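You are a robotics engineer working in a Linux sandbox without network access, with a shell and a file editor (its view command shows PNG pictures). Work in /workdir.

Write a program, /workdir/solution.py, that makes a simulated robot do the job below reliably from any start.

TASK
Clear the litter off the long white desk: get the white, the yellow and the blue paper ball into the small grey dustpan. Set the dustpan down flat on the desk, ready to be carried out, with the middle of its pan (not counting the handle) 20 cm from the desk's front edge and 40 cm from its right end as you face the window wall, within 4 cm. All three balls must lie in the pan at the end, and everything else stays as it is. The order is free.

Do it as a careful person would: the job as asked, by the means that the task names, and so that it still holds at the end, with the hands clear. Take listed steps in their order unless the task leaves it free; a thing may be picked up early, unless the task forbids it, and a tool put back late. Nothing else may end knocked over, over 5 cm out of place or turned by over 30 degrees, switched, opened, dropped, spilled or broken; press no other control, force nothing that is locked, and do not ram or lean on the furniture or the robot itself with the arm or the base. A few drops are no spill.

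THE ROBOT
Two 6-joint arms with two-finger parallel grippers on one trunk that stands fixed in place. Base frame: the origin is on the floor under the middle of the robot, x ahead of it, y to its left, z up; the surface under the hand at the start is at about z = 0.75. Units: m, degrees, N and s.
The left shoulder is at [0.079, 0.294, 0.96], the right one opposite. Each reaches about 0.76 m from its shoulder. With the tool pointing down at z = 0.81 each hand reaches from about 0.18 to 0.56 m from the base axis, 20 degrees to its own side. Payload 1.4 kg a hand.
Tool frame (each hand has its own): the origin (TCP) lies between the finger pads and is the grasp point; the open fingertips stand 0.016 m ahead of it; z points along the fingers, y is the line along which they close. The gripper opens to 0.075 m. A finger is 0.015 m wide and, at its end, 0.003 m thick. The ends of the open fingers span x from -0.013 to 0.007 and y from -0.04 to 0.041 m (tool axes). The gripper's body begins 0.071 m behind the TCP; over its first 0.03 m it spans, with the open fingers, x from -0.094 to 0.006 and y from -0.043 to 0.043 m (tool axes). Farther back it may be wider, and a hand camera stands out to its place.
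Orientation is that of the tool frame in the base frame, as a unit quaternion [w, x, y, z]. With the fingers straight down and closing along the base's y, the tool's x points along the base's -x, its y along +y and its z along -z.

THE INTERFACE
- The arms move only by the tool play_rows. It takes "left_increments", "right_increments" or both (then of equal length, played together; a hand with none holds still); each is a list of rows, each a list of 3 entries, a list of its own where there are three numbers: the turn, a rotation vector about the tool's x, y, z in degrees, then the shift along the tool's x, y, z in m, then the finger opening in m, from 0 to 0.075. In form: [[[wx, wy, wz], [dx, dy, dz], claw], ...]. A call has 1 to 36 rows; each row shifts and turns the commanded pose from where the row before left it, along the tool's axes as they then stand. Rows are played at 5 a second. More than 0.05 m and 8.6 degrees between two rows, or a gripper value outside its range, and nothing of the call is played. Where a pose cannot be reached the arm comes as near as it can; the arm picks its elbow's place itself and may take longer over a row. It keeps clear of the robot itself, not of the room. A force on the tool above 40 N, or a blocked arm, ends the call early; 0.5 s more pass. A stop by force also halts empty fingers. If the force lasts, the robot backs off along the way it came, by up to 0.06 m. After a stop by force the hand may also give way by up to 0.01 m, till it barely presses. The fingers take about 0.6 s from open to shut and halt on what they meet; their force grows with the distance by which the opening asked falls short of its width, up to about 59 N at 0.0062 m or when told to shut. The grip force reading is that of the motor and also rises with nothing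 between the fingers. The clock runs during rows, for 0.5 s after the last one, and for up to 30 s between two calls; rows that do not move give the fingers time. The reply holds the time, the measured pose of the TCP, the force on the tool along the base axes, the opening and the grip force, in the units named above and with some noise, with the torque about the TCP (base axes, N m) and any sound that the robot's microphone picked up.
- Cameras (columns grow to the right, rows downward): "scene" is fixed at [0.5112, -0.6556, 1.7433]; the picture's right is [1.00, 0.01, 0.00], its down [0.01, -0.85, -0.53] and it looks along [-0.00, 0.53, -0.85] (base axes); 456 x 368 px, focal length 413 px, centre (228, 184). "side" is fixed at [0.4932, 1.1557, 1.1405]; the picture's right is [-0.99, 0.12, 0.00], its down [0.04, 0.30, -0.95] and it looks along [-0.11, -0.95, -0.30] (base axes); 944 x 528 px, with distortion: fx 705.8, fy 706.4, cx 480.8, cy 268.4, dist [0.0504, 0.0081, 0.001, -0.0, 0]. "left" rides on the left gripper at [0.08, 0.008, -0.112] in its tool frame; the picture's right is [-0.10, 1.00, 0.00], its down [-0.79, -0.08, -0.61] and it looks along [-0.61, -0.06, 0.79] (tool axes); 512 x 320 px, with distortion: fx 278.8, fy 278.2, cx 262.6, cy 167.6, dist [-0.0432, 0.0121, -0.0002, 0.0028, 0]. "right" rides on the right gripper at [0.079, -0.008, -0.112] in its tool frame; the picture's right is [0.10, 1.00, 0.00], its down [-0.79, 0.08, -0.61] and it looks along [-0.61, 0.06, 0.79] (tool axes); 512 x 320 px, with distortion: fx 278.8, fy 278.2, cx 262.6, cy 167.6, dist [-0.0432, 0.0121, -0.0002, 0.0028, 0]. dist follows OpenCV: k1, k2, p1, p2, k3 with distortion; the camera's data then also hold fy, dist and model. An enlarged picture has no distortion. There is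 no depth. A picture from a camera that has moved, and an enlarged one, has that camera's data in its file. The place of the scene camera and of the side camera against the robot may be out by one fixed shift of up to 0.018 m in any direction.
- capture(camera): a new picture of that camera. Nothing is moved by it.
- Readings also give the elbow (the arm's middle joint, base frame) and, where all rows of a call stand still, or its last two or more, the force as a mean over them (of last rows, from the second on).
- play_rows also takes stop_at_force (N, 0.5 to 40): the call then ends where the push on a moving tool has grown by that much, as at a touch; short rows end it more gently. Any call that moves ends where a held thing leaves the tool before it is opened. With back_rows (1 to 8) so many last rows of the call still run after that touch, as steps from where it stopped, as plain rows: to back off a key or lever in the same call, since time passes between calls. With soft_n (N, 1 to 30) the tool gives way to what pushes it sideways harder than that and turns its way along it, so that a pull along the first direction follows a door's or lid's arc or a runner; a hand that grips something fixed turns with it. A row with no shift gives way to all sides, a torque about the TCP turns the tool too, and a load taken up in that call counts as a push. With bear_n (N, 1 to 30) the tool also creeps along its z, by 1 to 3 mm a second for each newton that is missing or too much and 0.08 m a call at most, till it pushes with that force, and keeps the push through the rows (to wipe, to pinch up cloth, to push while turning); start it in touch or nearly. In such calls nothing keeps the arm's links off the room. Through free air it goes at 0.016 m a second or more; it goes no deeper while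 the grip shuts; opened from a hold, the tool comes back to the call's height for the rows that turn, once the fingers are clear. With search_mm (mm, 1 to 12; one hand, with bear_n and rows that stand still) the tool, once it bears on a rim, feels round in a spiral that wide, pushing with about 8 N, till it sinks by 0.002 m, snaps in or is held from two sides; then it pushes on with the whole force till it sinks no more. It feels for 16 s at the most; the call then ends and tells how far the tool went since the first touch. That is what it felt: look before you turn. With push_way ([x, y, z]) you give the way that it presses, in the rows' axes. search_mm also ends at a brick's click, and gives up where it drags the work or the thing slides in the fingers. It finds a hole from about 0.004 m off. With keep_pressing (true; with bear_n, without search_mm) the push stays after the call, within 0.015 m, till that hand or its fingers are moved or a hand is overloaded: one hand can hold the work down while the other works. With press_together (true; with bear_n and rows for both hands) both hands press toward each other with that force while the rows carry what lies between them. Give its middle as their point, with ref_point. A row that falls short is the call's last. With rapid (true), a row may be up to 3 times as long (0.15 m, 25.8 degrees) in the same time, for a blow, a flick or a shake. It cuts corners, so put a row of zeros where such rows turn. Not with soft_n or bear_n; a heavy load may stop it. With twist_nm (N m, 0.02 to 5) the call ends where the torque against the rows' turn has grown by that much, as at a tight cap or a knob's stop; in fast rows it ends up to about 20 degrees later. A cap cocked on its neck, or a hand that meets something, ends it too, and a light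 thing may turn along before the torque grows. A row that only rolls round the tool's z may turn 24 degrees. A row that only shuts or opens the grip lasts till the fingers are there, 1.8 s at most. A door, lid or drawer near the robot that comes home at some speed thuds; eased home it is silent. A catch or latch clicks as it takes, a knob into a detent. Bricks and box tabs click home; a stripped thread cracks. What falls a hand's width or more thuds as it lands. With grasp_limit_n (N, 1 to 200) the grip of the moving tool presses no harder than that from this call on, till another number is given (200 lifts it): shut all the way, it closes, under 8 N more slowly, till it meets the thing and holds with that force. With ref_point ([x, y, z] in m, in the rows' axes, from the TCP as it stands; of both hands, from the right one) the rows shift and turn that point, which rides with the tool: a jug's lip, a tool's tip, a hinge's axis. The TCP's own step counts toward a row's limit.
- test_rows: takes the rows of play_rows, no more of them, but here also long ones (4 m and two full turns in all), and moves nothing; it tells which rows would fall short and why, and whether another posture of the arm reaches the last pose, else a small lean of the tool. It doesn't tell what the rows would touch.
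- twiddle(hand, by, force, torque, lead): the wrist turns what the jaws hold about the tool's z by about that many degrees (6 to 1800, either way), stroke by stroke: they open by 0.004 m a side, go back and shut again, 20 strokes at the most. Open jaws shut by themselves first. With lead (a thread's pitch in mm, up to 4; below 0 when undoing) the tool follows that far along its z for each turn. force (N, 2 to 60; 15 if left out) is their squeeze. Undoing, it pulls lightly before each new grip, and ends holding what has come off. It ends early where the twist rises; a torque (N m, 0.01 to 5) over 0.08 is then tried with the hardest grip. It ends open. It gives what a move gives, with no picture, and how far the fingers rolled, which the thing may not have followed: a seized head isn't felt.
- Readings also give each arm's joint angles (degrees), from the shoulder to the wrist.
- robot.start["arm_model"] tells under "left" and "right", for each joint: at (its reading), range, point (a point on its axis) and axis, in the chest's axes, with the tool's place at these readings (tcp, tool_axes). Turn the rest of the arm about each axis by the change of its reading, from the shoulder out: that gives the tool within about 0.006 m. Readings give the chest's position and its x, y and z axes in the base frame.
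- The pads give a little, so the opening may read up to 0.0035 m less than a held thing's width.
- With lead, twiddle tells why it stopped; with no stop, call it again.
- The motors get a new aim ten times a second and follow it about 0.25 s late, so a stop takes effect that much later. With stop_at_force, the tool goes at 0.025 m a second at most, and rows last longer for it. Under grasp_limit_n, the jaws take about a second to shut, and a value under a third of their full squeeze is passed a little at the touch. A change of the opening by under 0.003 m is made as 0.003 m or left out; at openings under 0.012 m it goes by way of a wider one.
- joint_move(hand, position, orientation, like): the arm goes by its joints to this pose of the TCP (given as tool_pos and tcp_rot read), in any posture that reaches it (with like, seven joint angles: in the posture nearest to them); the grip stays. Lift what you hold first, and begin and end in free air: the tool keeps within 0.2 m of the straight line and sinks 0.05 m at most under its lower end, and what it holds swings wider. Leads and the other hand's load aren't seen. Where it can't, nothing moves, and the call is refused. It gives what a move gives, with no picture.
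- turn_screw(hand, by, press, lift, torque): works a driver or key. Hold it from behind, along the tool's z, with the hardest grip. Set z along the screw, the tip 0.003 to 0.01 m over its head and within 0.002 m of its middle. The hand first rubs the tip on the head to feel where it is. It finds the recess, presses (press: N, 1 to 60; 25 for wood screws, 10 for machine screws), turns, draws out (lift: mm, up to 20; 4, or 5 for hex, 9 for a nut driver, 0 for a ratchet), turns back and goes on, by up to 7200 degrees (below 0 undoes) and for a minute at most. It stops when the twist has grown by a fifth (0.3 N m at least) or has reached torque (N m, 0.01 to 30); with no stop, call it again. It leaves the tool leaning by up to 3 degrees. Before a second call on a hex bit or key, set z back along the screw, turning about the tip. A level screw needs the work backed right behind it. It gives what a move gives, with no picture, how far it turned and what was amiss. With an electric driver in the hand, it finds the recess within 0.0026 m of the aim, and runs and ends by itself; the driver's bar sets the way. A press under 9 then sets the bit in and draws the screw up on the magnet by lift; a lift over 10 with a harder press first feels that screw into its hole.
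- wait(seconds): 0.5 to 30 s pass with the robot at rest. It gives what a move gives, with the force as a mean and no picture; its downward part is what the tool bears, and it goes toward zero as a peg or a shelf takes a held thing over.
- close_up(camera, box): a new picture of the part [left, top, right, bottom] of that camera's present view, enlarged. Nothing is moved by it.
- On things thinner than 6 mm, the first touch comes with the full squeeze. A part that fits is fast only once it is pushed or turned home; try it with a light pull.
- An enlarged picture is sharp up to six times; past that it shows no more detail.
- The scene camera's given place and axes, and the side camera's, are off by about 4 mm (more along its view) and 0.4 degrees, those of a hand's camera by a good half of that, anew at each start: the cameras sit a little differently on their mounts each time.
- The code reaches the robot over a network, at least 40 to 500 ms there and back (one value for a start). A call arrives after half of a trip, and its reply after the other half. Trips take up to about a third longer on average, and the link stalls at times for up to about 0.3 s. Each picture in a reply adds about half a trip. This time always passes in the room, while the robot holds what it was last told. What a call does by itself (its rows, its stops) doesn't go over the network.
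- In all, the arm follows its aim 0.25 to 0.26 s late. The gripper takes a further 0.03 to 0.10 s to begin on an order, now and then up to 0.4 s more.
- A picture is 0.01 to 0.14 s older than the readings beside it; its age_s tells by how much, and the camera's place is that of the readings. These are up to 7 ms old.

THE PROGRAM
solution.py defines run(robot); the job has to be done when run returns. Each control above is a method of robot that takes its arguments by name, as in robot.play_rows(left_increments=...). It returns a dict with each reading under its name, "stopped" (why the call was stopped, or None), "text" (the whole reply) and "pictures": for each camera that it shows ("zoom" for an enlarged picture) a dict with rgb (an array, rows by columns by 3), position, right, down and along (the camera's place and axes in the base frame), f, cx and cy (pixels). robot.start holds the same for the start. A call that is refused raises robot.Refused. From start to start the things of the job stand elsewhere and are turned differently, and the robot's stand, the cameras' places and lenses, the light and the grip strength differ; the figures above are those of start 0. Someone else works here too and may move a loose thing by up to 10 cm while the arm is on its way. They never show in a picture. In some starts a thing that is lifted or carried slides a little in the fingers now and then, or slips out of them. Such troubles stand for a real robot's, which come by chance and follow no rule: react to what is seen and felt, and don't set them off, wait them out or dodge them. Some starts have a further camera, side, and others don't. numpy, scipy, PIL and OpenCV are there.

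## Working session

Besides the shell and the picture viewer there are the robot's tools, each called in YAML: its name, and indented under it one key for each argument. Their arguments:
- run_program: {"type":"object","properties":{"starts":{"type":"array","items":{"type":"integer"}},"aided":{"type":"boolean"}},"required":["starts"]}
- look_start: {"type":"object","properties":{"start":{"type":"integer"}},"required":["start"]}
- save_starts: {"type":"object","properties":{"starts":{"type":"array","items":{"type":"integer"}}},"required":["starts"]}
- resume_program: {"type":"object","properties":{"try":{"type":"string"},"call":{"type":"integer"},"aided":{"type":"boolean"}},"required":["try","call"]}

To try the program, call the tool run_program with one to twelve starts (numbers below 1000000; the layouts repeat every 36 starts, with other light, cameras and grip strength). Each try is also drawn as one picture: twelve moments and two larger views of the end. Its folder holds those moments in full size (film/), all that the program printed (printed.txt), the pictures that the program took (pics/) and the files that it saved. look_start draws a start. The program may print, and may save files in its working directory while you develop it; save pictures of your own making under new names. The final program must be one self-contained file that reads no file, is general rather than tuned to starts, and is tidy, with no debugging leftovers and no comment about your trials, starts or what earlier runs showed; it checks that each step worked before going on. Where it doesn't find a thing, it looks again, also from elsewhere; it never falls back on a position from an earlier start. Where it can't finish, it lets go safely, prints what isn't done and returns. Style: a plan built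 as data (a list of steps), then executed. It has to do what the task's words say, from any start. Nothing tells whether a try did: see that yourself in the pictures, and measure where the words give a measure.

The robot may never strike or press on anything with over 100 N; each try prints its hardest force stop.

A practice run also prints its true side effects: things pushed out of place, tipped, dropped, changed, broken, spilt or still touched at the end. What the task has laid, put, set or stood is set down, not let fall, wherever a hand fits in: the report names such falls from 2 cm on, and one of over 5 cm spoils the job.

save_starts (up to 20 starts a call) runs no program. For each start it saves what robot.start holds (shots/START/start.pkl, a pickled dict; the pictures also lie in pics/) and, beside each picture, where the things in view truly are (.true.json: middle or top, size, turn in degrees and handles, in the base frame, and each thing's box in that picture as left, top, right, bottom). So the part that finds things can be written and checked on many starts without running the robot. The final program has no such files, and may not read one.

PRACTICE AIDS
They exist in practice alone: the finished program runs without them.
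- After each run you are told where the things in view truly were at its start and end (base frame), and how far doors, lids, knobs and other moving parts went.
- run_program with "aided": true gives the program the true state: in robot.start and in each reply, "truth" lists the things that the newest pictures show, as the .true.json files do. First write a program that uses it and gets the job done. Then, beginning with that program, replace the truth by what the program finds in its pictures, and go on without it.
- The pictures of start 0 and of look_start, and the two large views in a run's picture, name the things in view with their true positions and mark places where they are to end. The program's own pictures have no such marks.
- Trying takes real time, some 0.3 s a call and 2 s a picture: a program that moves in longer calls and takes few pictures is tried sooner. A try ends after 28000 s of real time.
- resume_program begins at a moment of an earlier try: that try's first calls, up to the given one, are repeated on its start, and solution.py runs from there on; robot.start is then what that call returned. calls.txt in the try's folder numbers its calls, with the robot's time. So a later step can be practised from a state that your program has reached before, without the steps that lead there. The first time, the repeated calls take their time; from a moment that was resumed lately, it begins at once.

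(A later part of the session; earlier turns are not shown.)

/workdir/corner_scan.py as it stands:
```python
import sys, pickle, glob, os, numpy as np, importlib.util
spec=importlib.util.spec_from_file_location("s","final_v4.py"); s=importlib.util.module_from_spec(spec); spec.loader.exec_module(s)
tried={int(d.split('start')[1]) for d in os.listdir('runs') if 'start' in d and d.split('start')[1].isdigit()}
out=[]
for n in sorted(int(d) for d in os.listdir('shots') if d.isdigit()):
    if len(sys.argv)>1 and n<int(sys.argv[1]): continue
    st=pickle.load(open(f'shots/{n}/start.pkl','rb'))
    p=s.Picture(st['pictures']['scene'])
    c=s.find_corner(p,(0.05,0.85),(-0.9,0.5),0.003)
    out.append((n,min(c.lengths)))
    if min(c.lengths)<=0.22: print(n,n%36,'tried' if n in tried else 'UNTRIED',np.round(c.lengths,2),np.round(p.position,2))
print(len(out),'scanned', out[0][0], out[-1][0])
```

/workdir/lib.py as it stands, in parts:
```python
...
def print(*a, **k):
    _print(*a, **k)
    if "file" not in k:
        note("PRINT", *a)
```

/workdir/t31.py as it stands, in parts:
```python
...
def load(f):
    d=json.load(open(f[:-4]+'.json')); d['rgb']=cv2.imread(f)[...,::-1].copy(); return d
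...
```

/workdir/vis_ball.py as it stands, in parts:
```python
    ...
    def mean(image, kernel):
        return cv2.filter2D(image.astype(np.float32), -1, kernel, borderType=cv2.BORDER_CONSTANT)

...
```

save_starts:
  starts: [5000,5001,5002,5003,5004,5005,5006,5007,5008,5009,5010,5011,5012,5013,5014,5015,5016,5017,5018,5019]

```text
shots/5000: start.pkl, pics/000_scene.true.json, pics/000_right.true.json, pics/000_left.true.json, pics/000_side.true.json
shots/5001: start.pkl, pics/000_scene.true.json, pics/000_right.true.json, pics/000_left.true.json, pics/000_side.true.json
shots/5002: start.pkl, pics/000_scene.true.json, pics/000_right.true.json, pics/000_left.true.json, pics/000_side.true.json
shots/5003: start.pkl, pics/000_scene.true.json, pics/000_right.true.json, pics/000_left.true.json, pics/000_side.true.json
shots/5004: start.pkl, pics/000_scene.true.json, pics/000_right.true.json, pics/000_left.true.json, pics/000_side.true.json
shots/5005: start.pkl, pics/000_scene.true.json, pics/000_right.true.json, pics/000_left.true.json, pics/000_side.true.json
shots/5006: start.pkl, pics/000_scene.true.json, pics/000_right.true.json, pics/000_left.true.json, pics/000_side.true.json
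shots/5007: start.pkl, pics/000_scene.true.json, pics/000_right.true.json, pics/000_left.true.json, pics/000_side.true.json
shots/5008: start.pkl, pics/000_scene.true.json, pics/000_right.true.json, pics/000_left.true.json, pics/000_side.true.json
shots/5009: start.pkl, pics/000_scene.true.json, pics/000_right.true.json, pics/000_left.true.json, pics/000_side.true.json
shots/5010: start.pkl, pics/000_scene.true.json, pics/000_right.true.json, pics/000_left.true.json, pics/000_side.true.json
shots/5011: start.pkl, pics/000_scene.true.json, pics/000_right.true.json, pics/000_left.true.json, pics/000_side.true.json
shots/5012: start.pkl, pics/000_scene.true.json, pics/000_right.true.json, pics/000_left.true.json, pics/000_side.true.json
shots/5013: start.pkl, pics/000_scene.true.json, pics/000_right.true.json, pics/000_left.true.json, pics/000_side.true.json
shots/5014: start.pkl, pics/000_scene.true.json, pics/000_right.true.json, pics/000_left.true.json, pics/000_side.true.json
shots/5015: start.pkl, pics/000_scene.true.json, pics/000_right.true.json, pics/000_left.true.json, pics/000_side.true.json
shots/5016: start.pkl, pics/000_scene.true.json, pics/000_right.true.json, pics/000_left.true.json, pics/000_side.true.json
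shots/5017: start.pkl, pics/000_scene.true.json, pics/000_right.true.json, pics/000_left.true.json, pics/000_side.true.json
shots/5018: start.pkl, pics/000_scene.true.json, pics/000_right.true.json, pics/000_left.true.json, pics/000_side.true.json
shots/5019: start.pkl, pics/000_scene.true.json, pics/000_right.true.json, pics/000_left.true.json, pics/000_side.true.json
```

save_starts:
  starts: [5020,5021,5022,5023,5024,5025,5026,5027,5028,5029,5030,5031,5032,5033,5034,5035,5036,5037,5038,5039]

```text
shots/5020: start.pkl, pics/000_scene.true.json, pics/000_right.true.json, pics/000_left.true.json, pics/000_side.true.json
shots/5021: start.pkl, pics/000_scene.true.json, pics/000_right.true.json, pics/000_left.true.json, pics/000_side.true.json
shots/5022: start.pkl, pics/000_scene.true.json, pics/000_right.true.json, pics/000_left.true.json, pics/000_side.true.json
shots/5023: start.pkl, pics/000_scene.true.json, pics/000_right.true.json, pics/000_left.true.json, pics/000_side.true.json
shots/5024: start.pkl, pics/000_scene.true.json, pics/000_right.true.json, pics/000_left.true.json, pics/000_side.true.json
shots/5025: start.pkl, pics/000_scene.true.json, pics/000_right.true.json, pics/000_left.true.json, pics/000_side.true.json
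shots/5026: start.pkl, pics/000_scene.true.json, pics/000_right.true.json, pics/000_left.true.json, pics/000_side.true.json
shots/5027: start.pkl, pics/000_scene.true.json, pics/000_right.true.json, pics/000_left.true.json, pics/000_side.true.json
shots/5028: start.pkl, pics/000_scene.true.json, pics/000_right.true.json, pics/000_left.true.json, pics/000_side.true.json
shots/5029: start.pkl, pics/000_scene.true.json, pics/000_right.true.json, pics/000_left.true.json, pics/000_side.true.json
shots/5030: start.pkl, pics/000_scene.true.json, pics/000_right.true.json, pics/000_left.true.json, pics/000_side.true.json
shots/5031: start.pkl, pics/000_scene.true.json, pics/000_right.true.json, pics/000_left.true.json, pics/000_side.true.json
shots/5032: start.pkl, pics/000_scene.true.json, pics/000_right.true.json, pics/000_left.true.json, pics/000_side.true.json
shots/5033: start.pkl, pics/000_scene.true.json, pics/000_right.true.json, pics/000_left.true.json, pics/000_side.true.json
shots/5034: start.pkl, pics/000_scene.true.json, pics/000_right.true.json, pics/000_left.true.json, pics/000_side.true.json
shots/5035: start.pkl, pics/000_scene.true.json, pics/000_right.true.json, pics/000_left.true.json, pics/000_side.true.json
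shots/5036: start.pkl, pics/000_scene.true.json, pics/000_right.true.json, pics/000_left.true.json, pics/000_side.true.json
shots/5037: start.pkl, pics/000_scene.true.json, pics/000_right.true.json, pics/000_left.true.json, pics/000_side.true.json
shots/5038: start.pkl, pics/000_scene.true.json, pics/000_right.true.json, pics/000_left.true.json, pics/000_side.true.json
shots/5039: start.pkl, pics/000_scene.true.json, pics/000_right.true.json, pics/000_left.true.json, pics/000_side.true.json
```

save_starts:
  starts: [7100,7211,7322,7433,7544,7655,7766,7877,7988,8099,18100,28211,38322,48433,58544,68655,78766,88877,98988,108099]

```text
shots/7100: start.pkl, pics/000_scene.true.json, pics/000_right.true.json, pics/000_left.true.json, pics/000_side.true.json
shots/7211: start.pkl, pics/000_scene.true.json, pics/000_right.true.json, pics/000_left.true.json, pics/000_side.true.json
shots/7322: start.pkl, pics/000_scene.true.json, pics/000_right.true.json, pics/000_left.true.json, pics/000_side.true.json
shots/7433: start.pkl, pics/000_scene.true.json, pics/000_right.true.json, pics/000_left.true.json, pics/000_side.true.json
shots/7544: start.pkl, pics/000_scene.true.json, pics/000_right.true.json, pics/000_left.true.json, pics/000_side.true.json
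shots/7655: start.pkl, pics/000_scene.true.json, pics/000_right.true.json, pics/000_left.true.json, pics/000_side.true.json
shots/7766: start.pkl, pics/000_scene.true.json, pics/000_right.true.json, pics/000_left.true.json, pics/000_side.true.json
shots/7877: start.pkl, pics/000_scene.true.json, pics/000_right.true.json, pics/000_left.true.json, pics/000_side.true.json
shots/7988: start.pkl, pics/000_scene.true.json, pics/000_right.true.json, pics/000_left.true.json, pics/000_side.true.json
shots/8099: start.pkl, pics/000_scene.true.json, pics/000_right.true.json, pics/000_left.true.json, pics/000_side.true.json
shots/18100: start.pkl, pics/000_scene.true.json, pics/000_right.true.json, pics/000_left.true.json, pics/000_side.true.json
shots/28211: start.pkl, pics/000_scene.true.json, pics/000_right.true.json, pics/000_left.true.json, pics/000_side.true.json
shots/38322: start.pkl, pics/000_scene.true.json, pics/000_right.true.json, pics/000_left.true.json, pics/000_side.true.json
shots/48433: start.pkl, pics/000_scene.true.json, pics/000_right.true.json, pics/000_left.true.json, pics/000_side.true.json
shots/58544: start.pkl, pics/000_scene.true.json, pics/000_right.true.json, pics/000_left.true.json, pics/000_side.true.json
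shots/68655: start.pkl, pics/000_scene.true.json, pics/000_right.true.json, pics/000_left.true.json, pics/000_side.true.json
shots/78766: start.pkl, pics/000_scene.true.json, pics/000_right.true.json, pics/000_left.true.json, pics/000_side.true.json
shots/88877: start.pkl, pics/000_scene.true.json, pics/000_right.true.json, pics/000_left.true.json, pics/000_side.true.json
shots/98988: start.pkl, pics/000_scene.true.json, pics/000_right.true.json, pics/000_left.true.json, pics/000_side.true.json
shots/108099: start.pkl, pics/000_scene.true.json, pics/000_right.true.json, pics/000_left.true.json, pics/000_side.true.json
```

```bash
cd /workdir && python corner_scan.py 5000
```

```text
5001 33 UNTRIED [0.66 0.21] [0.73 0.9  1.63]
5006 2 UNTRIED [0.31 0.08] [ 0.36 -0.61  1.76]
5027 23 UNTRIED [0.33 0.  ] [ 0.39 -0.62  1.8 ]
5034 30 UNTRIED [ 0.38 -0.06] [ 0.49 -0.6   1.79]
60 scanned 5000 108099
```

run_program:
  starts: [4029,4060,4065,5001,5006,5027,5034,271828,314159,577215,662607,918273]

```text
start 4029: the program ran to its end; ended at 198 s after 107 calls; force stops 0; side effects: none; picture: runs/036_start4029/film.png
truly, at the start (base frame, m): white paper ball middle [0.506, 0.154, 0.766], turned 99.0 degrees; dustpan top [0.61, -0.092, 0.755], turned 90.0 degrees; yellow paper ball middle [0.593, 0.077, 0.766], turned 80.0 degrees; blue paper ball middle [0.691, 0.207, 0.766], turned -41.0 degrees; small dustpan middle [0.61, -0.13, 0.782], turned 90.0 degrees; long desk top top [0.57, 0.08, 0.75], turned -90.0 degrees; yellow dust cloth middle [0.565, 0.465, 0.751], its own corners [[0.461, 0.554, 0.751], [0.474, 0.367, 0.751], [0.66, 0.385, 0.758], [0.649, 0.569, 0.751]], 96% lying open; spray cleaner trigger middle [0.696, 0.427, 0.975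], turned to -0.0 degrees (shut 0.0, open 20.0)
truly, at the end (base frame, m): white paper ball middle [0.446, -0.071, 0.77], turned 78.0 degrees; dustpan top [0.396, -0.083, 0.755], turned 89.0 degrees; yellow paper ball middle [0.387, -0.084, 0.77], turned 49.0 degrees; blue paper ball middle [0.318, -0.036, 0.769], turned -54.0 degrees; small dustpan middle [0.395, -0.12, 0.782], turned 89.0 degrees; long desk top top [0.57, 0.08, 0.75], turned -90.0 degrees; yellow dust cloth middle [0.565, 0.465, 0.751], its own corners [[0.461, 0.554, 0.751], [0.474, 0.367, 0.751], [0.66, 0.385, 0.758], [0.649, 0.569, 0.751]], 96% lying open
truly, parts that move: spray cleaner trigger turns from 0 (shut) to 20 (open) degrees: -0 at the start, -0 to -0 on the way, -0 at the end; desk fan vanes turns from 0 (shut) to 180 (open) degrees: 0 at the start, 0 to 0 on the way, 0 at the end; desk fan speed dial turns from 0 (shut) to 120 (open) degrees: 0 at the start, 0 to 0 on the way, 0 at the end; desk lamp switch slides from 0 (shut) to 2 (open) mm: -0 at the start, -0 to -0 on the way, -0 at the end
Setback: stopped in row 10 (left hand): the held thing left the tool; the commanded pose is now the measured one
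Done.

start 4060: the program ran to its end; ended at 202 s after 114 calls; force stops 0; side effects: none; picture: runs/036_start4060/film.png
truly, at the start (base frame, m): white paper ball middle [0.532, 0.23, 0.766], turned 133.0 degrees; dustpan top [0.487, -0.176, 0.755], turned -13.0 degrees; yellow paper ball middle [0.586, 0.089, 0.766], turned -79.0 degrees; blue paper ball middle [0.7, 0.119, 0.766], turned 113.0 degrees; small dustpan middle [0.451, -0.167, 0.782], turned -13.0 degrees; long desk top top [0.57, 0.03, 0.75], turned -90.0 degrees; yellow dust cloth middle [0.565, 0.415, 0.751], its own corners [[0.461, 0.504, 0.751], [0.474, 0.317, 0.751], [0.66, 0.335, 0.758], [0.649, 0.519, 0.751]], 96% lying open; spray cleaner trigger middle [0.696, 0.377, 0.975], turned to -0.0 degrees (shut 0.0, open 20.0)
truly, at the end (base frame, m): white paper ball middle [0.46, -0.147, 0.77], turned 95.0 degrees; dustpan top [0.4, -0.17, 0.755], turned 91.0 degrees; yellow paper ball middle [0.399, -0.175, 0.77], turned -88.0 degrees; blue paper ball middle [0.326, -0.127, 0.77], turned 86.0 degrees; small dustpan middle [0.401, -0.208, 0.782], turned 91.0 degrees; long desk top top [0.57, 0.03, 0.75], turned -90.0 degrees; yellow dust cloth middle [0.565, 0.415, 0.751], its own corners [[0.461, 0.504, 0.751], [0.474, 0.317, 0.751], [0.66, 0.335, 0.758], [0.649, 0.519, 0.751]], 96% lying open
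truly, parts that move: spray cleaner trigger turns from 0 (shut) to 20 (open) degrees: -0 at the start, -0 to -0 on the way, -0 at the end; desk fan speed dial turns from 0 (shut) to 120 (open) degrees: 0 at the start, 0 to 0 on the way, 0 at the end; desk fan vanes turns from 0 (shut) to 180 (open) degrees: 0 at the start, 0 to 0 on the way, 0 at the end; desk lamp switch slides from 0 (shut) to 2 (open) mm: -0 at the start, -0 to -0 on the way, -0 at the end
Done.

start 4065: the program ran to its end; ended at 960 s after 725 calls; force stops 0; side effects: none; picture: runs/036_start4065/film.png
truly, at the start (base frame, m): white paper ball middle [0.506, 0.154, 0.766], turned 99.0 degrees; dustpan top [0.61, -0.092, 0.755], turned 90.0 degrees; yellow paper ball middle [0.593, 0.077, 0.766], turned 80.0 degrees; blue paper ball middle [0.691, 0.207, 0.766], turned -41.0 degrees; small dustpan middle [0.61, -0.13, 0.782], turned 90.0 degrees; long desk top top [0.57, 0.08, 0.75], turned -90.0 degrees; sponge middle [0.66, 0.31, 0.766]; yellow dust cloth middle [0.565, 0.465, 0.751], its own corners [[0.461, 0.554, 0.751], [0.474, 0.367, 0.751], [0.66, 0.385, 0.758], [0.649, 0.569, 0.751]], 96% lying open; spray cleaner trigger middle [0.696, 0.427, 0.975], turned to -0.0 degrees (shut 0.0, open 20.0)
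truly, at the end (base frame, m): white paper ball middle [0.441, -0.102, 0.771], turned 42.0 degrees; dustpan top [0.434, -0.091, 0.755], turned 88.0 degrees; yellow paper ball middle [0.481, -0.08, 0.77], turned 41.0 degrees; blue paper ball middle [0.527, -0.107, 0.768], turned 150.0 degrees; small dustpan middle [0.433, -0.129, 0.782], turned 88.0 degrees; long desk top top [0.57, 0.08, 0.75], turned -90.0 degrees; yellow dust cloth middle [0.565, 0.465, 0.751], its own corners [[0.461, 0.554, 0.751], [0.474, 0.367, 0.751], [0.66, 0.385, 0.758], [0.649, 0.569, 0.751]], 96% lying open
truly, parts that move: spray cleaner trigger turns from 0 (shut) to 20 (open) degrees: -0 at the start, -0 to -0 on the way, -0 at the end; desk fan speed dial turns from 0 (shut) to 120 (open) degrees: 0 at the start, 0 to 0 on the way, 0 at the end; desk fan vanes turns from 0 (shut) to 180 (open) degrees: 0 at the start, 0 to 0 on the way, 0 at the end; desk lamp switch slides from 0 (shut) to 2 (open) mm: -0 at the start, -0 to -0 on the way, -0 at the end
Setback: the white ball has moved
Setback: the white ball has moved
Setback: the white ball has moved
Setback: the white ball has moved
Setback: the blue ball or the dustpan is not in sight
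Setback: the blue ball or the dustpan is not in sight
Setback: the blue ball or the dustpan is not in sight
Setback: the blue ball or the dustpan is not in sight
Setback: the blue ball or the dustpan is not in sight
Not done: put the white ball into the dustpan; put the yellow ball into the dustpan; put the blue ball into the dustpan

start 5001: the program ran to its end; ended at 219 s after 130 calls; force stops 0; side effects: none; picture: runs/036_start5001/film.png
truly, at the start (base frame, m): white paper ball middle [0.506, 0.154, 0.766], turned 99.0 degrees; dustpan top [0.61, -0.092, 0.755], turned 90.0 degrees; yellow paper ball middle [0.593, 0.077, 0.766], turned 80.0 degrees; blue paper ball middle [0.691, 0.207, 0.766], turned -41.0 degrees; small dustpan middle [0.61, -0.13, 0.782], turned 90.0 degrees; long desk top top [0.57, 0.08, 0.75], turned -90.0 degrees; yellow dust cloth middle [0.565, 0.465, 0.751], its own corners [[0.461, 0.554, 0.751], [0.474, 0.367, 0.751], [0.66, 0.385, 0.758], [0.649, 0.569, 0.751]], 96% lying open; spray cleaner trigger middle [0.696, 0.427, 0.975], turned to -0.0 degrees (shut 0.0, open 20.0)
truly, at the end (base frame, m): white paper ball middle [0.457, -0.092, 0.77], turned 72.0 degrees; dustpan top [0.4, -0.099, 0.755], turned 89.0 degrees; yellow paper ball middle [0.396, -0.101, 0.77], turned 50.0 degrees; blue paper ball middle [0.349, -0.086, 0.768], turned -97.0 degrees; small dustpan middle [0.4, -0.137, 0.782], turned 89.0 degrees; long desk top top [0.57, 0.08, 0.75], turned -90.0 degrees; yellow dust cloth middle [0.565, 0.465, 0.751], its own corners [[0.461, 0.554, 0.751], [0.474, 0.367, 0.751], [0.66, 0.385, 0.758], [0.649, 0.569, 0.751]], 96% lying open
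truly, parts that move: spray cleaner trigger turns from 0 (shut) to 20 (open) degrees: -0 at the start, -0 to -0 on the way, -0 at the end; desk fan speed dial turns from 0 (shut) to 120 (open) degrees: 0 at the start, 0 to 0 on the way, 0 at the end; desk fan vanes turns from 0 (shut) to 180 (open) degrees: 0 at the start, 0 to 0 on the way, 0 at the end; desk lamp switch slides from 0 (shut) to 2 (open) mm: -0 at the start, -0 to -0 on the way, -0 at the end
Setback: the dustpan's handle is not where it was
Done.

start 5006: the program ran to its end; ended at 245 s after 155 calls; force stops 0; side effects: none; picture: runs/036_start5006/film.png
truly, at the start (base frame, m): white paper ball middle [0.44, 0.175, 0.766], turned -64.0 degrees; dustpan top [0.495, -0.048, 0.755], turned 91.0 degrees; yellow paper ball middle [0.547, 0.15, 0.766], turned -22.0 degrees; blue paper ball middle [0.55, 0.243, 0.766], turned -12.0 degrees; small dustpan middle [0.496, -0.086, 0.782], turned 91.0 degrees; long desk top top [0.57, 0.08, 0.75], turned -90.0 degrees; yellow dust cloth middle [0.565, 0.465, 0.751], its own corners [[0.461, 0.554, 0.751], [0.474, 0.367, 0.751], [0.66, 0.385, 0.758], [0.649, 0.569, 0.751]], 96% lying open
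truly, at the end (base frame, m): white paper ball middle [0.456, -0.122, 0.769], turned -101.0 degrees; dustpan top [0.4, -0.113, 0.755], turned 90.0 degrees; yellow paper ball middle [0.336, -0.11, 0.77], turned -59.0 degrees; blue paper ball middle [0.387, -0.134, 0.769], turned -53.0 degrees; small dustpan middle [0.4, -0.151, 0.782], turned 90.0 degrees; long desk top top [0.57, 0.08, 0.75], turned -90.0 degrees; yellow dust cloth middle [0.565, 0.465, 0.751], its own corners [[0.461, 0.554, 0.751], [0.474, 0.367, 0.751], [0.66, 0.385, 0.758], [0.649, 0.569, 0.751]], 96% lying open
truly, parts that move: desk fan speed dial turns from 0 (shut) to 120 (open) degrees: 0 at the start, 0 to 0 on the way, 0 at the end; desk fan vanes turns from 0 (shut) to 180 (open) degrees: 0 at the start, 0 to 0 on the way, 0 at the end; desk lamp switch slides from 0 (shut) to 2 (open) mm: -0 at the start, -0 to -0 on the way, -0 at the end; spray cleaner trigger turns from 0 (shut) to 20 (open) degrees: -0 at the start, -0 to -0 on the way, -0 at the end
Setback: the blue ball or the dustpan is not in sight
Setback: the blue ball or the dustpan is not in sight
Done.

start 5027: the program ran to its end; ended at 173 s after 109 calls; force stops 0; side effects: none; picture: runs/036_start5027/film.png
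truly, at the start (base frame, m): white paper ball middle [0.493, 0.223, 0.766], turned 130.0 degrees; dustpan top [0.535, -0.183, 0.755], turned -10.0 degrees; yellow paper ball middle [0.577, 0.098, 0.766], turned 83.0 degrees; blue paper ball middle [0.646, 0.113, 0.766], turned -174.0 degrees; small dustpan middle [0.498, -0.176, 0.782], turned -10.0 degrees; long desk top top [0.57, 0.03, 0.75], turned -90.0 degrees; yellow dust cloth middle [0.565, 0.415, 0.751], its own corners [[0.461, 0.504, 0.751], [0.474, 0.317, 0.751], [0.66, 0.335, 0.758], [0.649, 0.519, 0.751]], 96% lying open; spray cleaner trigger middle [0.696, 0.377, 0.975], turned to -0.0 degrees (shut 0.0, open 20.0)
truly, at the end (base frame, m): white paper ball middle [0.456, -0.129, 0.77], turned 91.0 degrees; dustpan top [0.397, -0.155, 0.755], turned 89.0 degrees; yellow paper ball middle [0.403, -0.155, 0.77], turned 50.0 degrees; blue paper ball middle [0.344, -0.11, 0.77], turned 144.0 degrees; small dustpan middle [0.396, -0.193, 0.782], turned 89.0 degrees; long desk top top [0.57, 0.03, 0.75], turned -90.0 degrees; yellow dust cloth middle [0.565, 0.415, 0.751], its own corners [[0.461, 0.504, 0.751], [0.474, 0.317, 0.751], [0.66, 0.335, 0.758], [0.649, 0.519, 0.751]], 96% lying open
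truly, parts that move: spray cleaner trigger turns from 0 (shut) to 20 (open) degrees: -0 at the start, -0 to -0 on the way, -0 at the end; desk fan speed dial turns from 0 (shut) to 120 (open) degrees: 0 at the start, 0 to 0 on the way, 0 at the end; desk fan vanes turns from 0 (shut) to 180 (open) degrees: 0 at the start, 0 to 0 on the way, 0 at the end; desk lamp switch slides from 0 (shut) to 2 (open) mm: -0 at the start, -0 to -0 on the way, -0 at the end
Done.

start 5034: the program ran to its end; ended at 186 s after 109 calls; force stops 0; side effects: none; picture: runs/036_start5034/film.png
truly, at the start (base frame, m): white paper ball middle [0.532, 0.206, 0.766], turned -4.0 degrees; dustpan top [0.616, -0.077, 0.755], turned -7.0 degrees; yellow paper ball middle [0.705, 0.158, 0.766], turned -46.0 degrees; blue paper ball middle [0.619, 0.333, 0.766], turned 94.0 degrees; small dustpan middle [0.579, -0.073, 0.782], turned -7.0 degrees; long desk top top [0.62, 0.08, 0.75], turned -90.0 degrees; yellow dust cloth middle [0.615, 0.465, 0.751], its own corners [[0.511, 0.554, 0.751], [0.524, 0.367, 0.751], [0.71, 0.385, 0.758], [0.699, 0.569, 0.751]], 96% lying open; sponge middle [0.71, 0.31, 0.766]
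truly, at the end (base frame, m): white paper ball middle [0.493, -0.09, 0.77], turned -32.0 degrees; dustpan top [0.44, -0.094, 0.755], turned 91.0 degrees; yellow paper ball middle [0.361, -0.062, 0.77], turned -97.0 degrees; blue paper ball middle [0.431, -0.104, 0.769], turned 44.0 degrees; small dustpan middle [0.441, -0.132, 0.782], turned 91.0 degrees; long desk top top [0.62, 0.08, 0.75], turned -90.0 degrees; yellow dust cloth middle [0.615, 0.465, 0.751], its own corners [[0.511, 0.554, 0.751], [0.524, 0.367, 0.751], [0.71, 0.385, 0.758], [0.699, 0.569, 0.751]], 96% lying open
truly, parts that move: desk lamp switch slides from 0 (shut) to 2 (open) mm: -0 at the start, -0 to -0 on the way, -0 at the end; desk fan speed dial turns from 0 (shut) to 120 (open) degrees: 0 at the start, 0 to 0 on the way, 0 at the end; desk fan vanes turns from 0 (shut) to 180 (open) degrees: 0 at the start, 0 to 0 on the way, 0 at the end; spray cleaner trigger turns from 0 (shut) to 20 (open) degrees: -0 at the start, -0 to -0 on the way, -0 at the end
Done.

start 271828: the program ran to its end; ended at 203 s after 120 calls; force stops 0; side effects: none; picture: runs/036_start271828/film.png
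truly, at the start (base frame, m): white paper ball middle [0.532, 0.23, 0.766], turned 133.0 degrees; dustpan top [0.487, -0.176, 0.755], turned -13.0 degrees; yellow paper ball middle [0.586, 0.089, 0.766], turned -79.0 degrees; blue paper ball middle [0.7, 0.119, 0.766], turned 113.0 degrees; small dustpan middle [0.451, -0.167, 0.782], turned -13.0 degrees; long desk top top [0.57, 0.03, 0.75], turned -90.0 degrees; yellow dust cloth middle [0.565, 0.415, 0.751], its own corners [[0.461, 0.504, 0.751], [0.474, 0.317, 0.751], [0.66, 0.335, 0.758], [0.649, 0.519, 0.751]], 96% lying open; spray cleaner trigger middle [0.696, 0.377, 0.975], turned to -0.0 degrees (shut 0.0, open 20.0)
truly, at the end (base frame, m): white paper ball middle [0.468, -0.138, 0.77], turned 92.0 degrees; dustpan top [0.411, -0.155, 0.755], turned 90.0 degrees; yellow paper ball middle [0.411, -0.158, 0.77], turned -83.0 degrees; blue paper ball middle [0.33, -0.11, 0.77], turned 41.0 degrees; small dustpan middle [0.411, -0.192, 0.782], turned 90.0 degrees; long desk top top [0.57, 0.03, 0.75], turned -90.0 degrees; yellow dust cloth middle [0.565, 0.415, 0.751], its own corners [[0.461, 0.504, 0.751], [0.474, 0.317, 0.751], [0.66, 0.335, 0.758], [0.649, 0.519, 0.751]], 96% lying open
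truly, parts that move: spray cleaner trigger turns from 0 (shut) to 20 (open) degrees: -0 at the start, -0 to -0 on the way, -0 at the end; desk fan speed dial turns from 0 (shut) to 120 (open) degrees: 0 at the start, 0 to 0 on the way, 0 at the end; desk fan vanes turns from 0 (shut) to 180 (open) degrees: 0 at the start, 0 to 0 on the way, 0 at the end; desk lamp switch slides from 0 (shut) to 2 (open) mm: -0 at the start, -0 to -0 on the way, -0 at the end
Setback: the fingers missed the blue ball
Done.

start 314159: the program ran to its end; ended at 196 s after 120 calls; force stops 0; side effects: none; picture: runs/036_start314159/film.png
truly, at the start (base frame, m): white paper ball middle [0.493, 0.223, 0.766], turned 130.0 degrees; dustpan top [0.535, -0.183, 0.755], turned -10.0 degrees; yellow paper ball middle [0.577, 0.098, 0.766], turned 83.0 degrees; blue paper ball middle [0.646, 0.113, 0.766], turned -174.0 degrees; small dustpan middle [0.498, -0.176, 0.782], turned -10.0 degrees; long desk top top [0.57, 0.03, 0.75], turned -90.0 degrees; yellow dust cloth middle [0.565, 0.415, 0.751], its own corners [[0.461, 0.504, 0.751], [0.474, 0.317, 0.751], [0.66, 0.335, 0.758], [0.649, 0.519, 0.751]], 96% lying open; spray cleaner trigger middle [0.696, 0.377, 0.975], turned to -0.0 degrees (shut 0.0, open 20.0)
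truly, at the end (base frame, m): white paper ball middle [0.46, -0.142, 0.77], turned 92.0 degrees; dustpan top [0.401, -0.15, 0.755], turned 91.0 degrees; yellow paper ball middle [0.404, -0.155, 0.77], turned 47.0 degrees; blue paper ball middle [0.344, -0.115, 0.77], turned 140.0 degrees; small dustpan middle [0.401, -0.188, 0.782], turned 91.0 degrees; long desk top top [0.57, 0.03, 0.75], turned -90.0 degrees; yellow dust cloth middle [0.565, 0.415, 0.751], its own corners [[0.461, 0.504, 0.751], [0.474, 0.317, 0.751], [0.66, 0.335, 0.758], [0.649, 0.519, 0.751]], 96% lying open
truly, parts that move: spray cleaner trigger turns from 0 (shut) to 20 (open) degrees: -0 at the start, -0 to -0 on the way, -0 at the end; desk fan speed dial turns from 0 (shut) to 120 (open) degrees: 0 at the start, 0 to 0 on the way, 0 at the end; desk lamp switch slides from 0 (shut) to 2 (open) mm: -0 at the start, -0 to -0 on the way, -0 at the end; desk fan vanes turns from 0 (shut) to 180 (open) degrees: 0 at the start, 0 to 0 on the way, 0 at the end
Done.

start 577215: the program ran to its end; ended at 163 s after 98 calls; force stops 0; side effects: none; picture: runs/036_start577215/film.png
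truly, at the start (base frame, m): white paper ball middle [0.452, 0.132, 0.766], turned 12.0 degrees; dustpan top [0.544, -0.189, 0.755], turned 96.0 degrees; yellow paper ball middle [0.525, 0.017, 0.766], turned 169.0 degrees; blue paper ball middle [0.519, 0.126, 0.766], turned 96.0 degrees; small dustpan middle [0.548, -0.227, 0.782], turned 96.0 degrees; long desk top top [0.57, -0.02, 0.75], turned -90.0 degrees; sponge middle [0.66, 0.21, 0.766]; yellow dust cloth middle [0.565, 0.365, 0.751], its own corners [[0.461, 0.454, 0.751], [0.474, 0.267, 0.751], [0.66, 0.285, 0.758], [0.649, 0.469, 0.751]], 96% lying open; spray cleaner trigger middle [0.696, 0.327, 0.975], turned to -0.0 degrees (shut 0.0, open 20.0)
truly, at the end (base frame, m): white paper ball middle [0.457, -0.185, 0.772], turned -21.0 degrees; dustpan top [0.403, -0.202, 0.755], turned 92.0 degrees; yellow paper ball middle [0.349, -0.186, 0.77], turned 135.0 degrees; blue paper ball middle [0.404, -0.211, 0.77], turned 66.0 degrees; small dustpan middle [0.404, -0.24, 0.782], turned 92.0 degrees; long desk top top [0.57, -0.02, 0.75], turned -90.0 degrees; yellow dust cloth middle [0.565, 0.365, 0.751], its own corners [[0.461, 0.454, 0.751], [0.474, 0.267, 0.751], [0.66, 0.285, 0.758], [0.649, 0.469, 0.751]], 96% lying open
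truly, parts that move: spray cleaner trigger turns from 0 (shut) to 20 (open) degrees: -0 at the start, -0 to -0 on the way, -0 at the end; desk fan speed dial turns from 0 (shut) to 120 (open) degrees: 0 at the start, 0 to 0 on the way, 0 at the end; desk fan vanes turns from 0 (shut) to 180 (open) degrees: 0 at the start, 0 to 0 on the way, 0 at the end; desk lamp switch slides from 0 (shut) to 2 (open) mm: -0 at the start, -0 to -0 on the way, -0 at the end; blue chest top drawer slides from 0 (shut) to 280 (open) mm: 0 at the start, 0 to 0 on the way, 0 at the end
Done.

start 662607: the program ran to its end; ended at 157 s after 99 calls; force stops 0; side effects: none; picture: runs/036_start662607/film.png
truly, at the start (base frame, m): white paper ball middle [0.452, 0.132, 0.766], turned 12.0 degrees; dustpan top [0.544, -0.189, 0.755], turned 96.0 degrees; yellow paper ball middle [0.525, 0.017, 0.766], turned 169.0 degrees; blue paper ball middle [0.519, 0.126, 0.766], turned 96.0 degrees; small dustpan middle [0.548, -0.227, 0.782], turned 96.0 degrees; long desk top top [0.57, -0.02, 0.75], turned -90.0 degrees; yellow dust cloth middle [0.565, 0.365, 0.751], its own corners [[0.461, 0.454, 0.751], [0.474, 0.267, 0.751], [0.66, 0.285, 0.758], [0.649, 0.469, 0.751]], 96% lying open; spray cleaner trigger middle [0.696, 0.327, 0.975], turned to -0.0 degrees (shut 0.0, open 20.0)
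truly, at the end (base frame, m): white paper ball middle [0.454, -0.186, 0.772], turned -22.0 degrees; dustpan top [0.4, -0.2, 0.755], turned 92.0 degrees; yellow paper ball middle [0.346, -0.188, 0.77], turned 139.0 degrees; blue paper ball middle [0.406, -0.214, 0.769], turned 60.0 degrees; small dustpan middle [0.401, -0.238, 0.782], turned 92.0 degrees; long desk top top [0.57, -0.02, 0.75], turned -90.0 degrees; yellow dust cloth middle [0.565, 0.365, 0.751], its own corners [[0.461, 0.454, 0.751], [0.474, 0.267, 0.751], [0.66, 0.285, 0.758], [0.649, 0.469, 0.751]], 96% lying open
truly, parts that move: spray cleaner trigger turns from 0 (shut) to 20 (open) degrees: -0 at the start, -0 to -0 on the way, -0 at the end; desk fan speed dial turns from 0 (shut) to 120 (open) degrees: 0 at the start, 0 to 0 on the way, 0 at the end; desk fan vanes turns from 0 (shut) to 180 (open) degrees: 0 at the start, 0 to 0 on the way, 0 at the end; desk lamp switch slides from 0 (shut) to 2 (open) mm: -0 at the start, -0 to -0 on the way, -0 at the end; blue chest top drawer slides from 0 (shut) to 280 (open) mm: 0 at the start, 0 to 0 on the way, 0 at the end
Done.

start 918273: the program ran to its end; ended at 193 s after 121 calls; force stops 0; side effects: none; picture: runs/036_start918273/film.png
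truly, at the start (base frame, m): white paper ball middle [0.526, 0.213, 0.766], turned -150.0 degrees; dustpan top [0.66, -0.092, 0.755], turned 90.0 degrees; yellow paper ball middle [0.672, 0.117, 0.766], turned -75.0 degrees; blue paper ball middle [0.664, 0.194, 0.766], turned 48.0 degrees; small dustpan middle [0.66, -0.13, 0.782], turned 90.0 degrees; long desk top top [0.62, 0.08, 0.75], turned -90.0 degrees; yellow dust cloth middle [0.615, 0.465, 0.751], its own corners [[0.511, 0.554, 0.751], [0.524, 0.367, 0.751], [0.71, 0.385, 0.758], [0.699, 0.569, 0.751]], 96% lying open
truly, at the end (base frame, m): white paper ball middle [0.515, -0.096, 0.77], turned 168.0 degrees; dustpan top [0.464, -0.103, 0.755], turned 89.0 degrees; yellow paper ball middle [0.385, -0.084, 0.77], turned -86.0 degrees; blue paper ball middle [0.451, -0.109, 0.77], turned 19.0 degrees; small dustpan middle [0.464, -0.141, 0.782], turned 89.0 degrees; long desk top top [0.62, 0.08, 0.75], turned -90.0 degrees; yellow dust cloth middle [0.615, 0.465, 0.751], its own corners [[0.511, 0.554, 0.751], [0.524, 0.367, 0.751], [0.71, 0.385, 0.758], [0.699, 0.569, 0.751]], 96% lying open
truly, parts that move: desk fan speed dial turns from 0 (shut) to 120 (open) degrees: 0 at the start, 0 to 0 on the way, 0 at the end; desk fan vanes turns from 0 (shut) to 180 (open) degrees: 0 at the start, 0 to 0 on the way, 0 at the end; desk lamp switch slides from 0 (shut) to 2 (open) mm: -0 at the start, -0 to -0 on the way, -0 at the end; spray cleaner trigger turns from 0 (shut) to 20 (open) degrees: -0 at the start, -0 to -0 on the way, -0 at the end
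Setback: stopped in row 2 (left hand): the held thing left the tool; the commanded pose is now the measured one
Done.
```

View /workdir/runs/036_start4065/film.png

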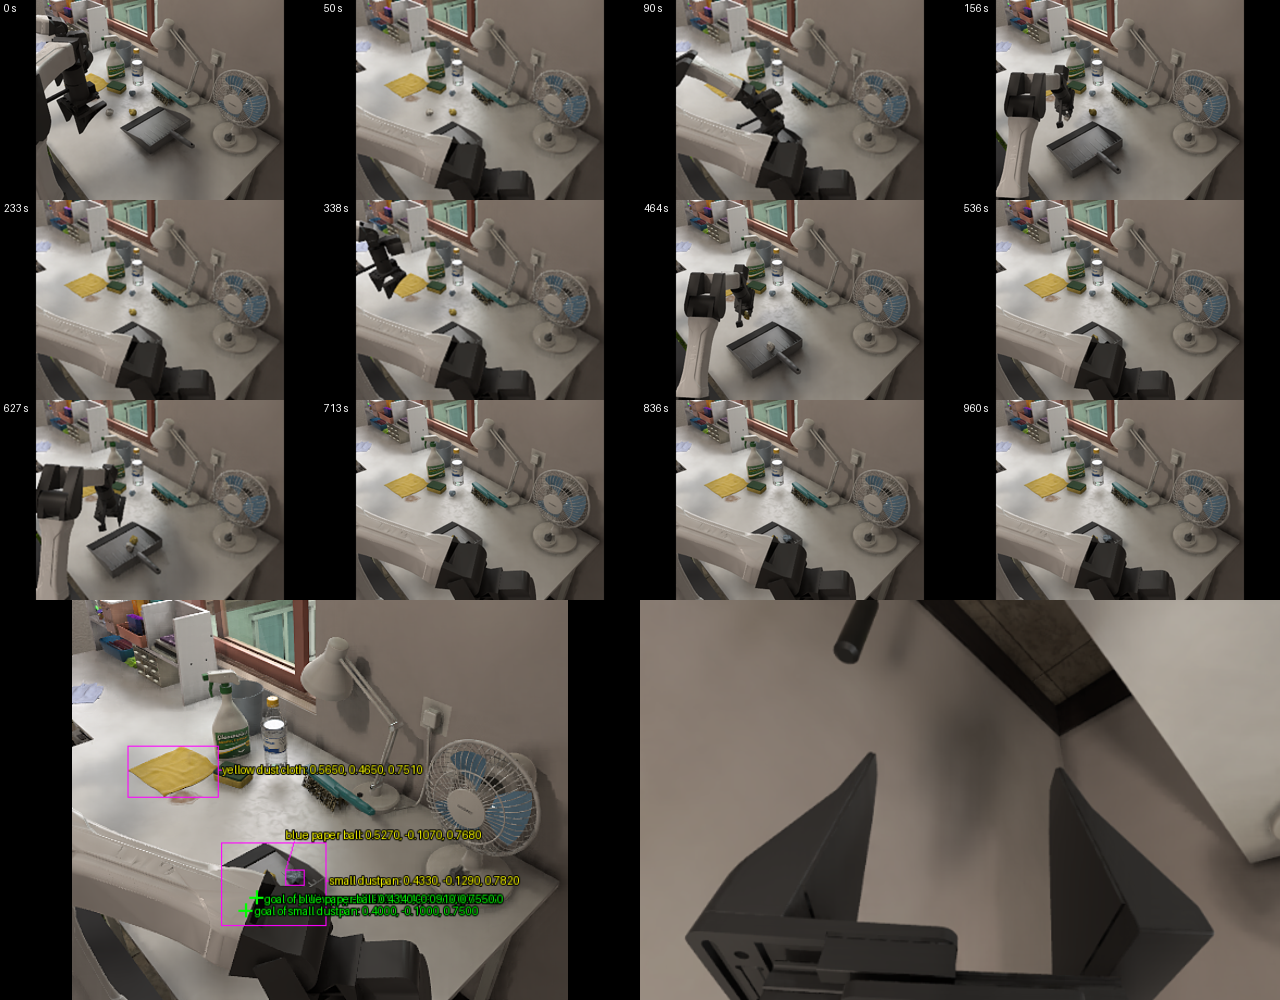

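```bash
cd /workdir && for s in 4065 5001 5006 4029 4060; do d=runs/036_start$s; echo "$s $(ls $d/pics | grep png | sed -E 's/.*_(scene|left|right|zoom|side)\.png/\1/; s/scene/S/; s/left/l/; s/right/r/; s/zoom/z/;s/side/d/' | tr -d '\n')"; done; ls runs/036_start4065/pics | grep png | head -80 | tr '\n' ' '; ls; cat build.py
```

```text
4065 lrSdSrrzzrrSrrrzzllllSSrrrzzzlllrrrrrrrSSrrrzzzlllrrrrrrSrrrzzzlllrrrrrrSrrrzzzlllrrrrrrSrrrzzzlllrrrrrrSrrrzzllllSSrrrzzzlllrrrrSSrrrzzzlllrrrrSSrrrzzzlllrrrrSSrrrzzzlllrrrrSSrrrzzzlllrrrrSSrrrzzllllSSrrrzzzlllrrrSrrrzzzlllrrrSrrrzzzlllrrrSrrrzzzlllrrrSrrrzzzlllrrrSrrrz
5001 lrSdSzzzrrSzrrSzzllllSSzzllllSSzzzlllrrrllllSSz
5006 lrSdSrrzzrrSzzllllSSzzllllSSzzllllSSzzzlllrrrSzzzlllrrrSz
4029 lrSdSrrzzrrSzzllllSSzzllllSSzzllllSSz
4060 lrSdSrrzzzrrSzzzllllSSzzllllSSzzllllSSz
000_left.png 000_right.png 000_scene.png 000_side.png 008_scene.png 010_right.png 012_right.png 017_zoom.png 018_zoom.png 021_right.png 023_right.png 041_scene.png 043_right.png 046_right.png 048_right.png 053_zoom.png 054_zoom.png 057_left.png 059_left.png 061_left.png 064_left.png 070_scene.png 081_scene.png 083_right.png 086_right.png 088_right.png 093_zoom.png 094_zoom.png 095_zoom.png 098_left.png 100_left.png 102_left.png 108_right.png 110_right.png 113_right.png 119_right.png 121_right.png 123_right.png 125_right.png 131_scene.png 141_scene.png 143_right.png 145_right.png 147_right.png 152_zoom.png 153_zoom.png 154_zoom.png 156_left.png 159_left.png 161_left.png 166_right.png 169_right.png 171_right.png 176_right.png 179_right.png 181_right.png 185_scene.png 187_right.png 189_right.png 191_right.png 196_zoom.png 197_zoom.png 198_zoom.png 200_left.png 202_left.png 204_left.png 210_right.png 212_right.png 214_right.png 220_right.png 222_right.png 224_right.png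 228_scene.png 230_right.png 232_right.png 234_right.png 238_zoom.png 239_zoom.png 240_zoom.png 243_left.png __pycache__
build.py
corner_scan.py
dev.py
diag1.py
exp1.py
exp2.py
exp3.py
exp4_tail.py
exp5_tail.py
exp_tail.py
final_v3.py
final_v4.py
grid.py
handviews.pkl
keeps.py
kin.py
lib.py
mont.py
notes.txt
panzooms.pkl
pics
pics.py
rows.pkl
runs
shots
showlog.py
solution.py
src.py
src_v1.py
src_v2.py
src_v3.py
src_v4.py
start0
t1.py
t10.py
t11.py
t12.py
t13.py
t14.py
t15.py
t16.py
t17.py
t18.py
t19.py
t2.py
t20.py
t21.py
t22.py
t23.py
t24.py
t25.py
t26.py
t27.py
t28.py
t29.py
t3.py
t30.py
t31.py
t32.py
t33.py
t34.py
t35.py
t36.py
t37.py
t38.py
t39.py
t4.py
t40.py
t41.py
t42.py
t43.py
t44.py
t45.py
t5.py
t6.py
t7.py
t8.py
t9.py
tab.py
vis.py
vis_ball.py
vis_desk.py
vis_pan.py
import sys
s=open('src.py').read()
if len(sys.argv)>1 and sys.argv[1]=='final':
    s=''.join(l for l in s.splitlines(True) if '#DBG' not in l)
else:
    s+='''

def mm(v):
    return np.round(np.asarray(v) * 1000).astype(int)


def note(*a):
    with open("notes.txt", "a") as f:
        print(*a, file=f)


def keep(tag, **k):
    import pickle
    if "zoom" in k:
        r = k.pop("zoom")
        k["pic"] = list(r["pictures"].values())[0]
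        k["truth"] = {t["name"]: t for t in r.get("truth", [])}
        t = k["truth"].get(k.get("colour", "") + " paper ball")
        if t:
            note("   TRUE", tag, mm(t["centre"]), "read", mm(k["pos"]))
    with open("keep.pkl", "ab") as f:
        pickle.dump(dict(k, tag=tag), f)


_print = print


def print(*a, **k):
    _print(*a, **k)
    if "file" not in k:
        note("PRINT", *a)
'''
open('solution.py','w').write(s)
```

```bash
cd /workdir && cat > cams.py <<'E'
import pickle, os, numpy as np
import cv2
P=[]
for n in sorted(int(d) for d in os.listdir('shots') if d.isdigit()):
    st=pickle.load(open(f'shots/{n}/start.pkl','rb'))
    p=st['pictures']['scene']; P.append((n,*p['position'],p['f'], 'side' in st['pictures']))
P=np.array(P)
img=np.full((700,900,3),255,np.uint8)
f=lambda x,y:(int(450-y*350),int(450-x*350))
cv2.rectangle(img,f(0.2,1.2),f(0.94,-0.55),(200,200,200),1); cv2.circle(img,f(0,0),6,(0,0,0),-1)
for n,x,y,z,ff,sd in P:
    cv2.circle(img,f(x,y),3,(0,0,255) if n==4065 else (200,0,0),-1); cv2.putText(img,f"{z:.1f}",f(x,y-0.01),0,0.3,(0,0,0))
cv2.imwrite('pics/cams.png',img)
print(len(P),P[:,5].mean()); print(np.round(P[np.argsort(P[:,1])][:25],2).tolist())
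E
python cams.py; cat mont.py; ls runs/036_start5006/pics | grep png | tail -32 | tr '\n' ' '; ls runs/036_start5001/pics | grep png | tr '\n' ' '
```

```text
120 1.0
[[5013.0, 0.05, 0.51, 1.76, 347.4, 1.0], [4065.0, 0.06, -0.7, 1.54, 456.2, 1.0], [5032.0, 0.08, 0.49, 1.82, 343.1, 1.0], [7.0, 0.08, 0.49, 1.82, 334.3, 1.0], [18.0, 0.1, 0.52, 1.81, 324.8, 1.0], [88877.0, 0.11, 0.63, 1.75, 343.7, 1.0], [5018.0, 0.17, 0.62, 1.82, 338.3, 1.0], [4066.0, 0.2, 0.69, 1.74, 359.0, 1.0], [17.0, 0.22, 0.58, 1.82, 343.6, 1.0], [5014.0, 0.27, 0.65, 1.76, 350.4, 1.0], [22.0, 0.28, 0.84, 1.62, 358.8, 1.0], [26.0, 0.33, 0.91, 1.54, 361.1, 1.0], [38.0, 0.34, 0.97, 1.54, 381.8, 1.0], [5007.0, 0.35, 1.14, 1.83, 505.5, 1.0], [5006.0, 0.36, -0.61, 1.76, 420.4, 1.0], [4029.0, 0.37, -0.61, 1.77, 452.8, 1.0], [18100.0, 0.38, 0.68, 1.8, 359.7, 1.0], [5037.0, 0.38, 0.81, 1.73, 366.5, 1.0], [5027.0, 0.39, -0.62, 1.8, 505.5, 1.0], [6.0, 0.39, -0.77, 1.72, 424.0, 1.0], [5028.0, 0.4, 1.28, 1.63, 505.5, 1.0], [7211.0, 0.41, 0.78, 1.72, 371.0, 1.0], [32.0, 0.41, 0.78, 1.71, 364.5, 1.0], [34.0, 0.41, -0.72, 1.72, 418.9, 1.0], [4024.0, 0.42, 0.9, 1.6, 371.6, 1.0]]
import pickle,sys,cv2,numpy as np
cam=sys.argv[1]; ids=[int(a) for a in sys.argv[4:]]; cols=int(sys.argv[3])
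ims=[]
for s in ids:
    st=pickle.load(open(f'shots/{s}/start.pkl','rb'))
    im=st['pictures'][cam]['rgb'].copy()
    cv2.putText(im,str(s),(5,20),0,0.7,(255,0,0),2)
    ims.append(im)
H=max(i.shape[0] for i in ims);W=max(i.shape[1] for i in ims)
ims=[cv2.copyMakeBorder(i,0,H-i.shape[0],0,W-i.shape[1],0) for i in ims]
while len(ims)%cols: ims.append(ims[0]*0)
m=np.vstack([np.hstack(ims[i:i+cols]) for i in range(0,len(ims),cols)])
cv2.imwrite(sys.argv[2],m[...,::-1])
087_left.png 093_scene.png 105_scene.png 106_zoom.png 107_zoom.png 109_left.png 112_left.png 114_left.png 116_left.png 122_scene.png 133_scene.png 134_zoom.png 135_zoom.png 136_zoom.png 138_left.png 140_left.png 143_left.png 148_right.png 151_right.png 153_right.png 157_scene.png 158_zoom.png 159_zoom.png 160_zoom.png 162_left.png 164_left.png 167_left.png 172_right.png 174_right.png 177_right.png 181_scene.png 182_zoom.png 000_left.png 000_right.png 000_scene.png 000_side.png 008_scene.png 009_zoom.png 010_zoom.png 011_zoom.png 015_right.png 017_right.png 022_scene.png 023_zoom.png 026_right.png 028_right.png 046_scene.png 047_zoom.png 048_zoom.png 051_left.png 053_left.png 056_left.png 058_left.png 064_scene.png 075_scene.png 076_zoom.png 077_zoom.png 080_left.png 082_left.png 084_left.png 087_left.png 093_scene.png 104_scene.png 105_zoom.png 106_zoom.png 107_zoom.png 109_left.png 112_left.png 114_left.png 120_right.png 122_right.png 124_right.png 130_left.png 132_left.png 135_left.png 137_left.png 143_scene.png 154_scene.png 155_zoom.png 
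```

View /workdir/pics/cams.png

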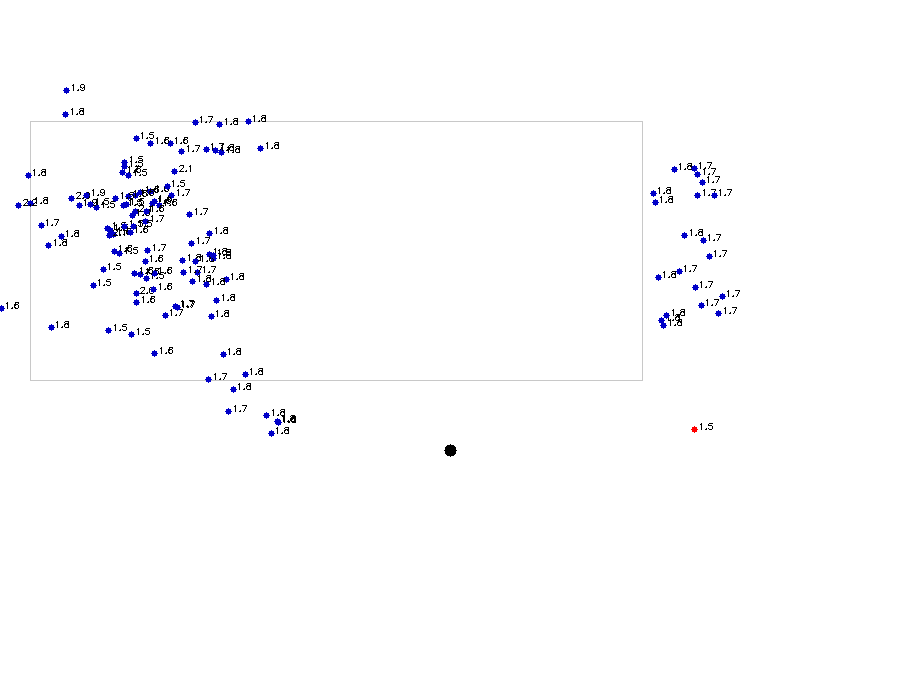

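```bash
cd /workdir && cat > mm.py <<'E'
import sys,cv2,numpy as np,os
out,cols,w=sys.argv[1],int(sys.argv[2]),int(sys.argv[3])
ims=[]
for f in sys.argv[4:]:
    im=cv2.imread(f); im=cv2.resize(im,(w,int(im.shape[0]*w/im.shape[1])),interpolation=cv2.INTER_AREA)
    cv2.putText(im,f.split('start')[-1].replace('/pics/',' ').replace('shots/',''),(4,14),0,0.45,(0,0,255),1); ims.append(im)
H=max(i.shape[0] for i in ims); ims=[cv2.copyMakeBorder(i,0,H-i.shape[0],0,0,0) for i in ims]
while len(ims)%cols: ims.append(ims[0]*0)
cv2.imwrite(out,np.vstack([np.hstack(ims[i:i+cols]) for i in range(0,len(ims),cols)]))
E
a=runs/036_start5006/pics; b=runs/036_start5001/pics
python mm.py pics/m1.png 3 440 $a/133_scene.png $a/134_zoom.png $a/182_zoom.png $b/008_scene.png $b/015_right.png $b/017_right.png $b/022_scene.png $b/026_right.png $b/028_right.png
```

```text
(no output)
```

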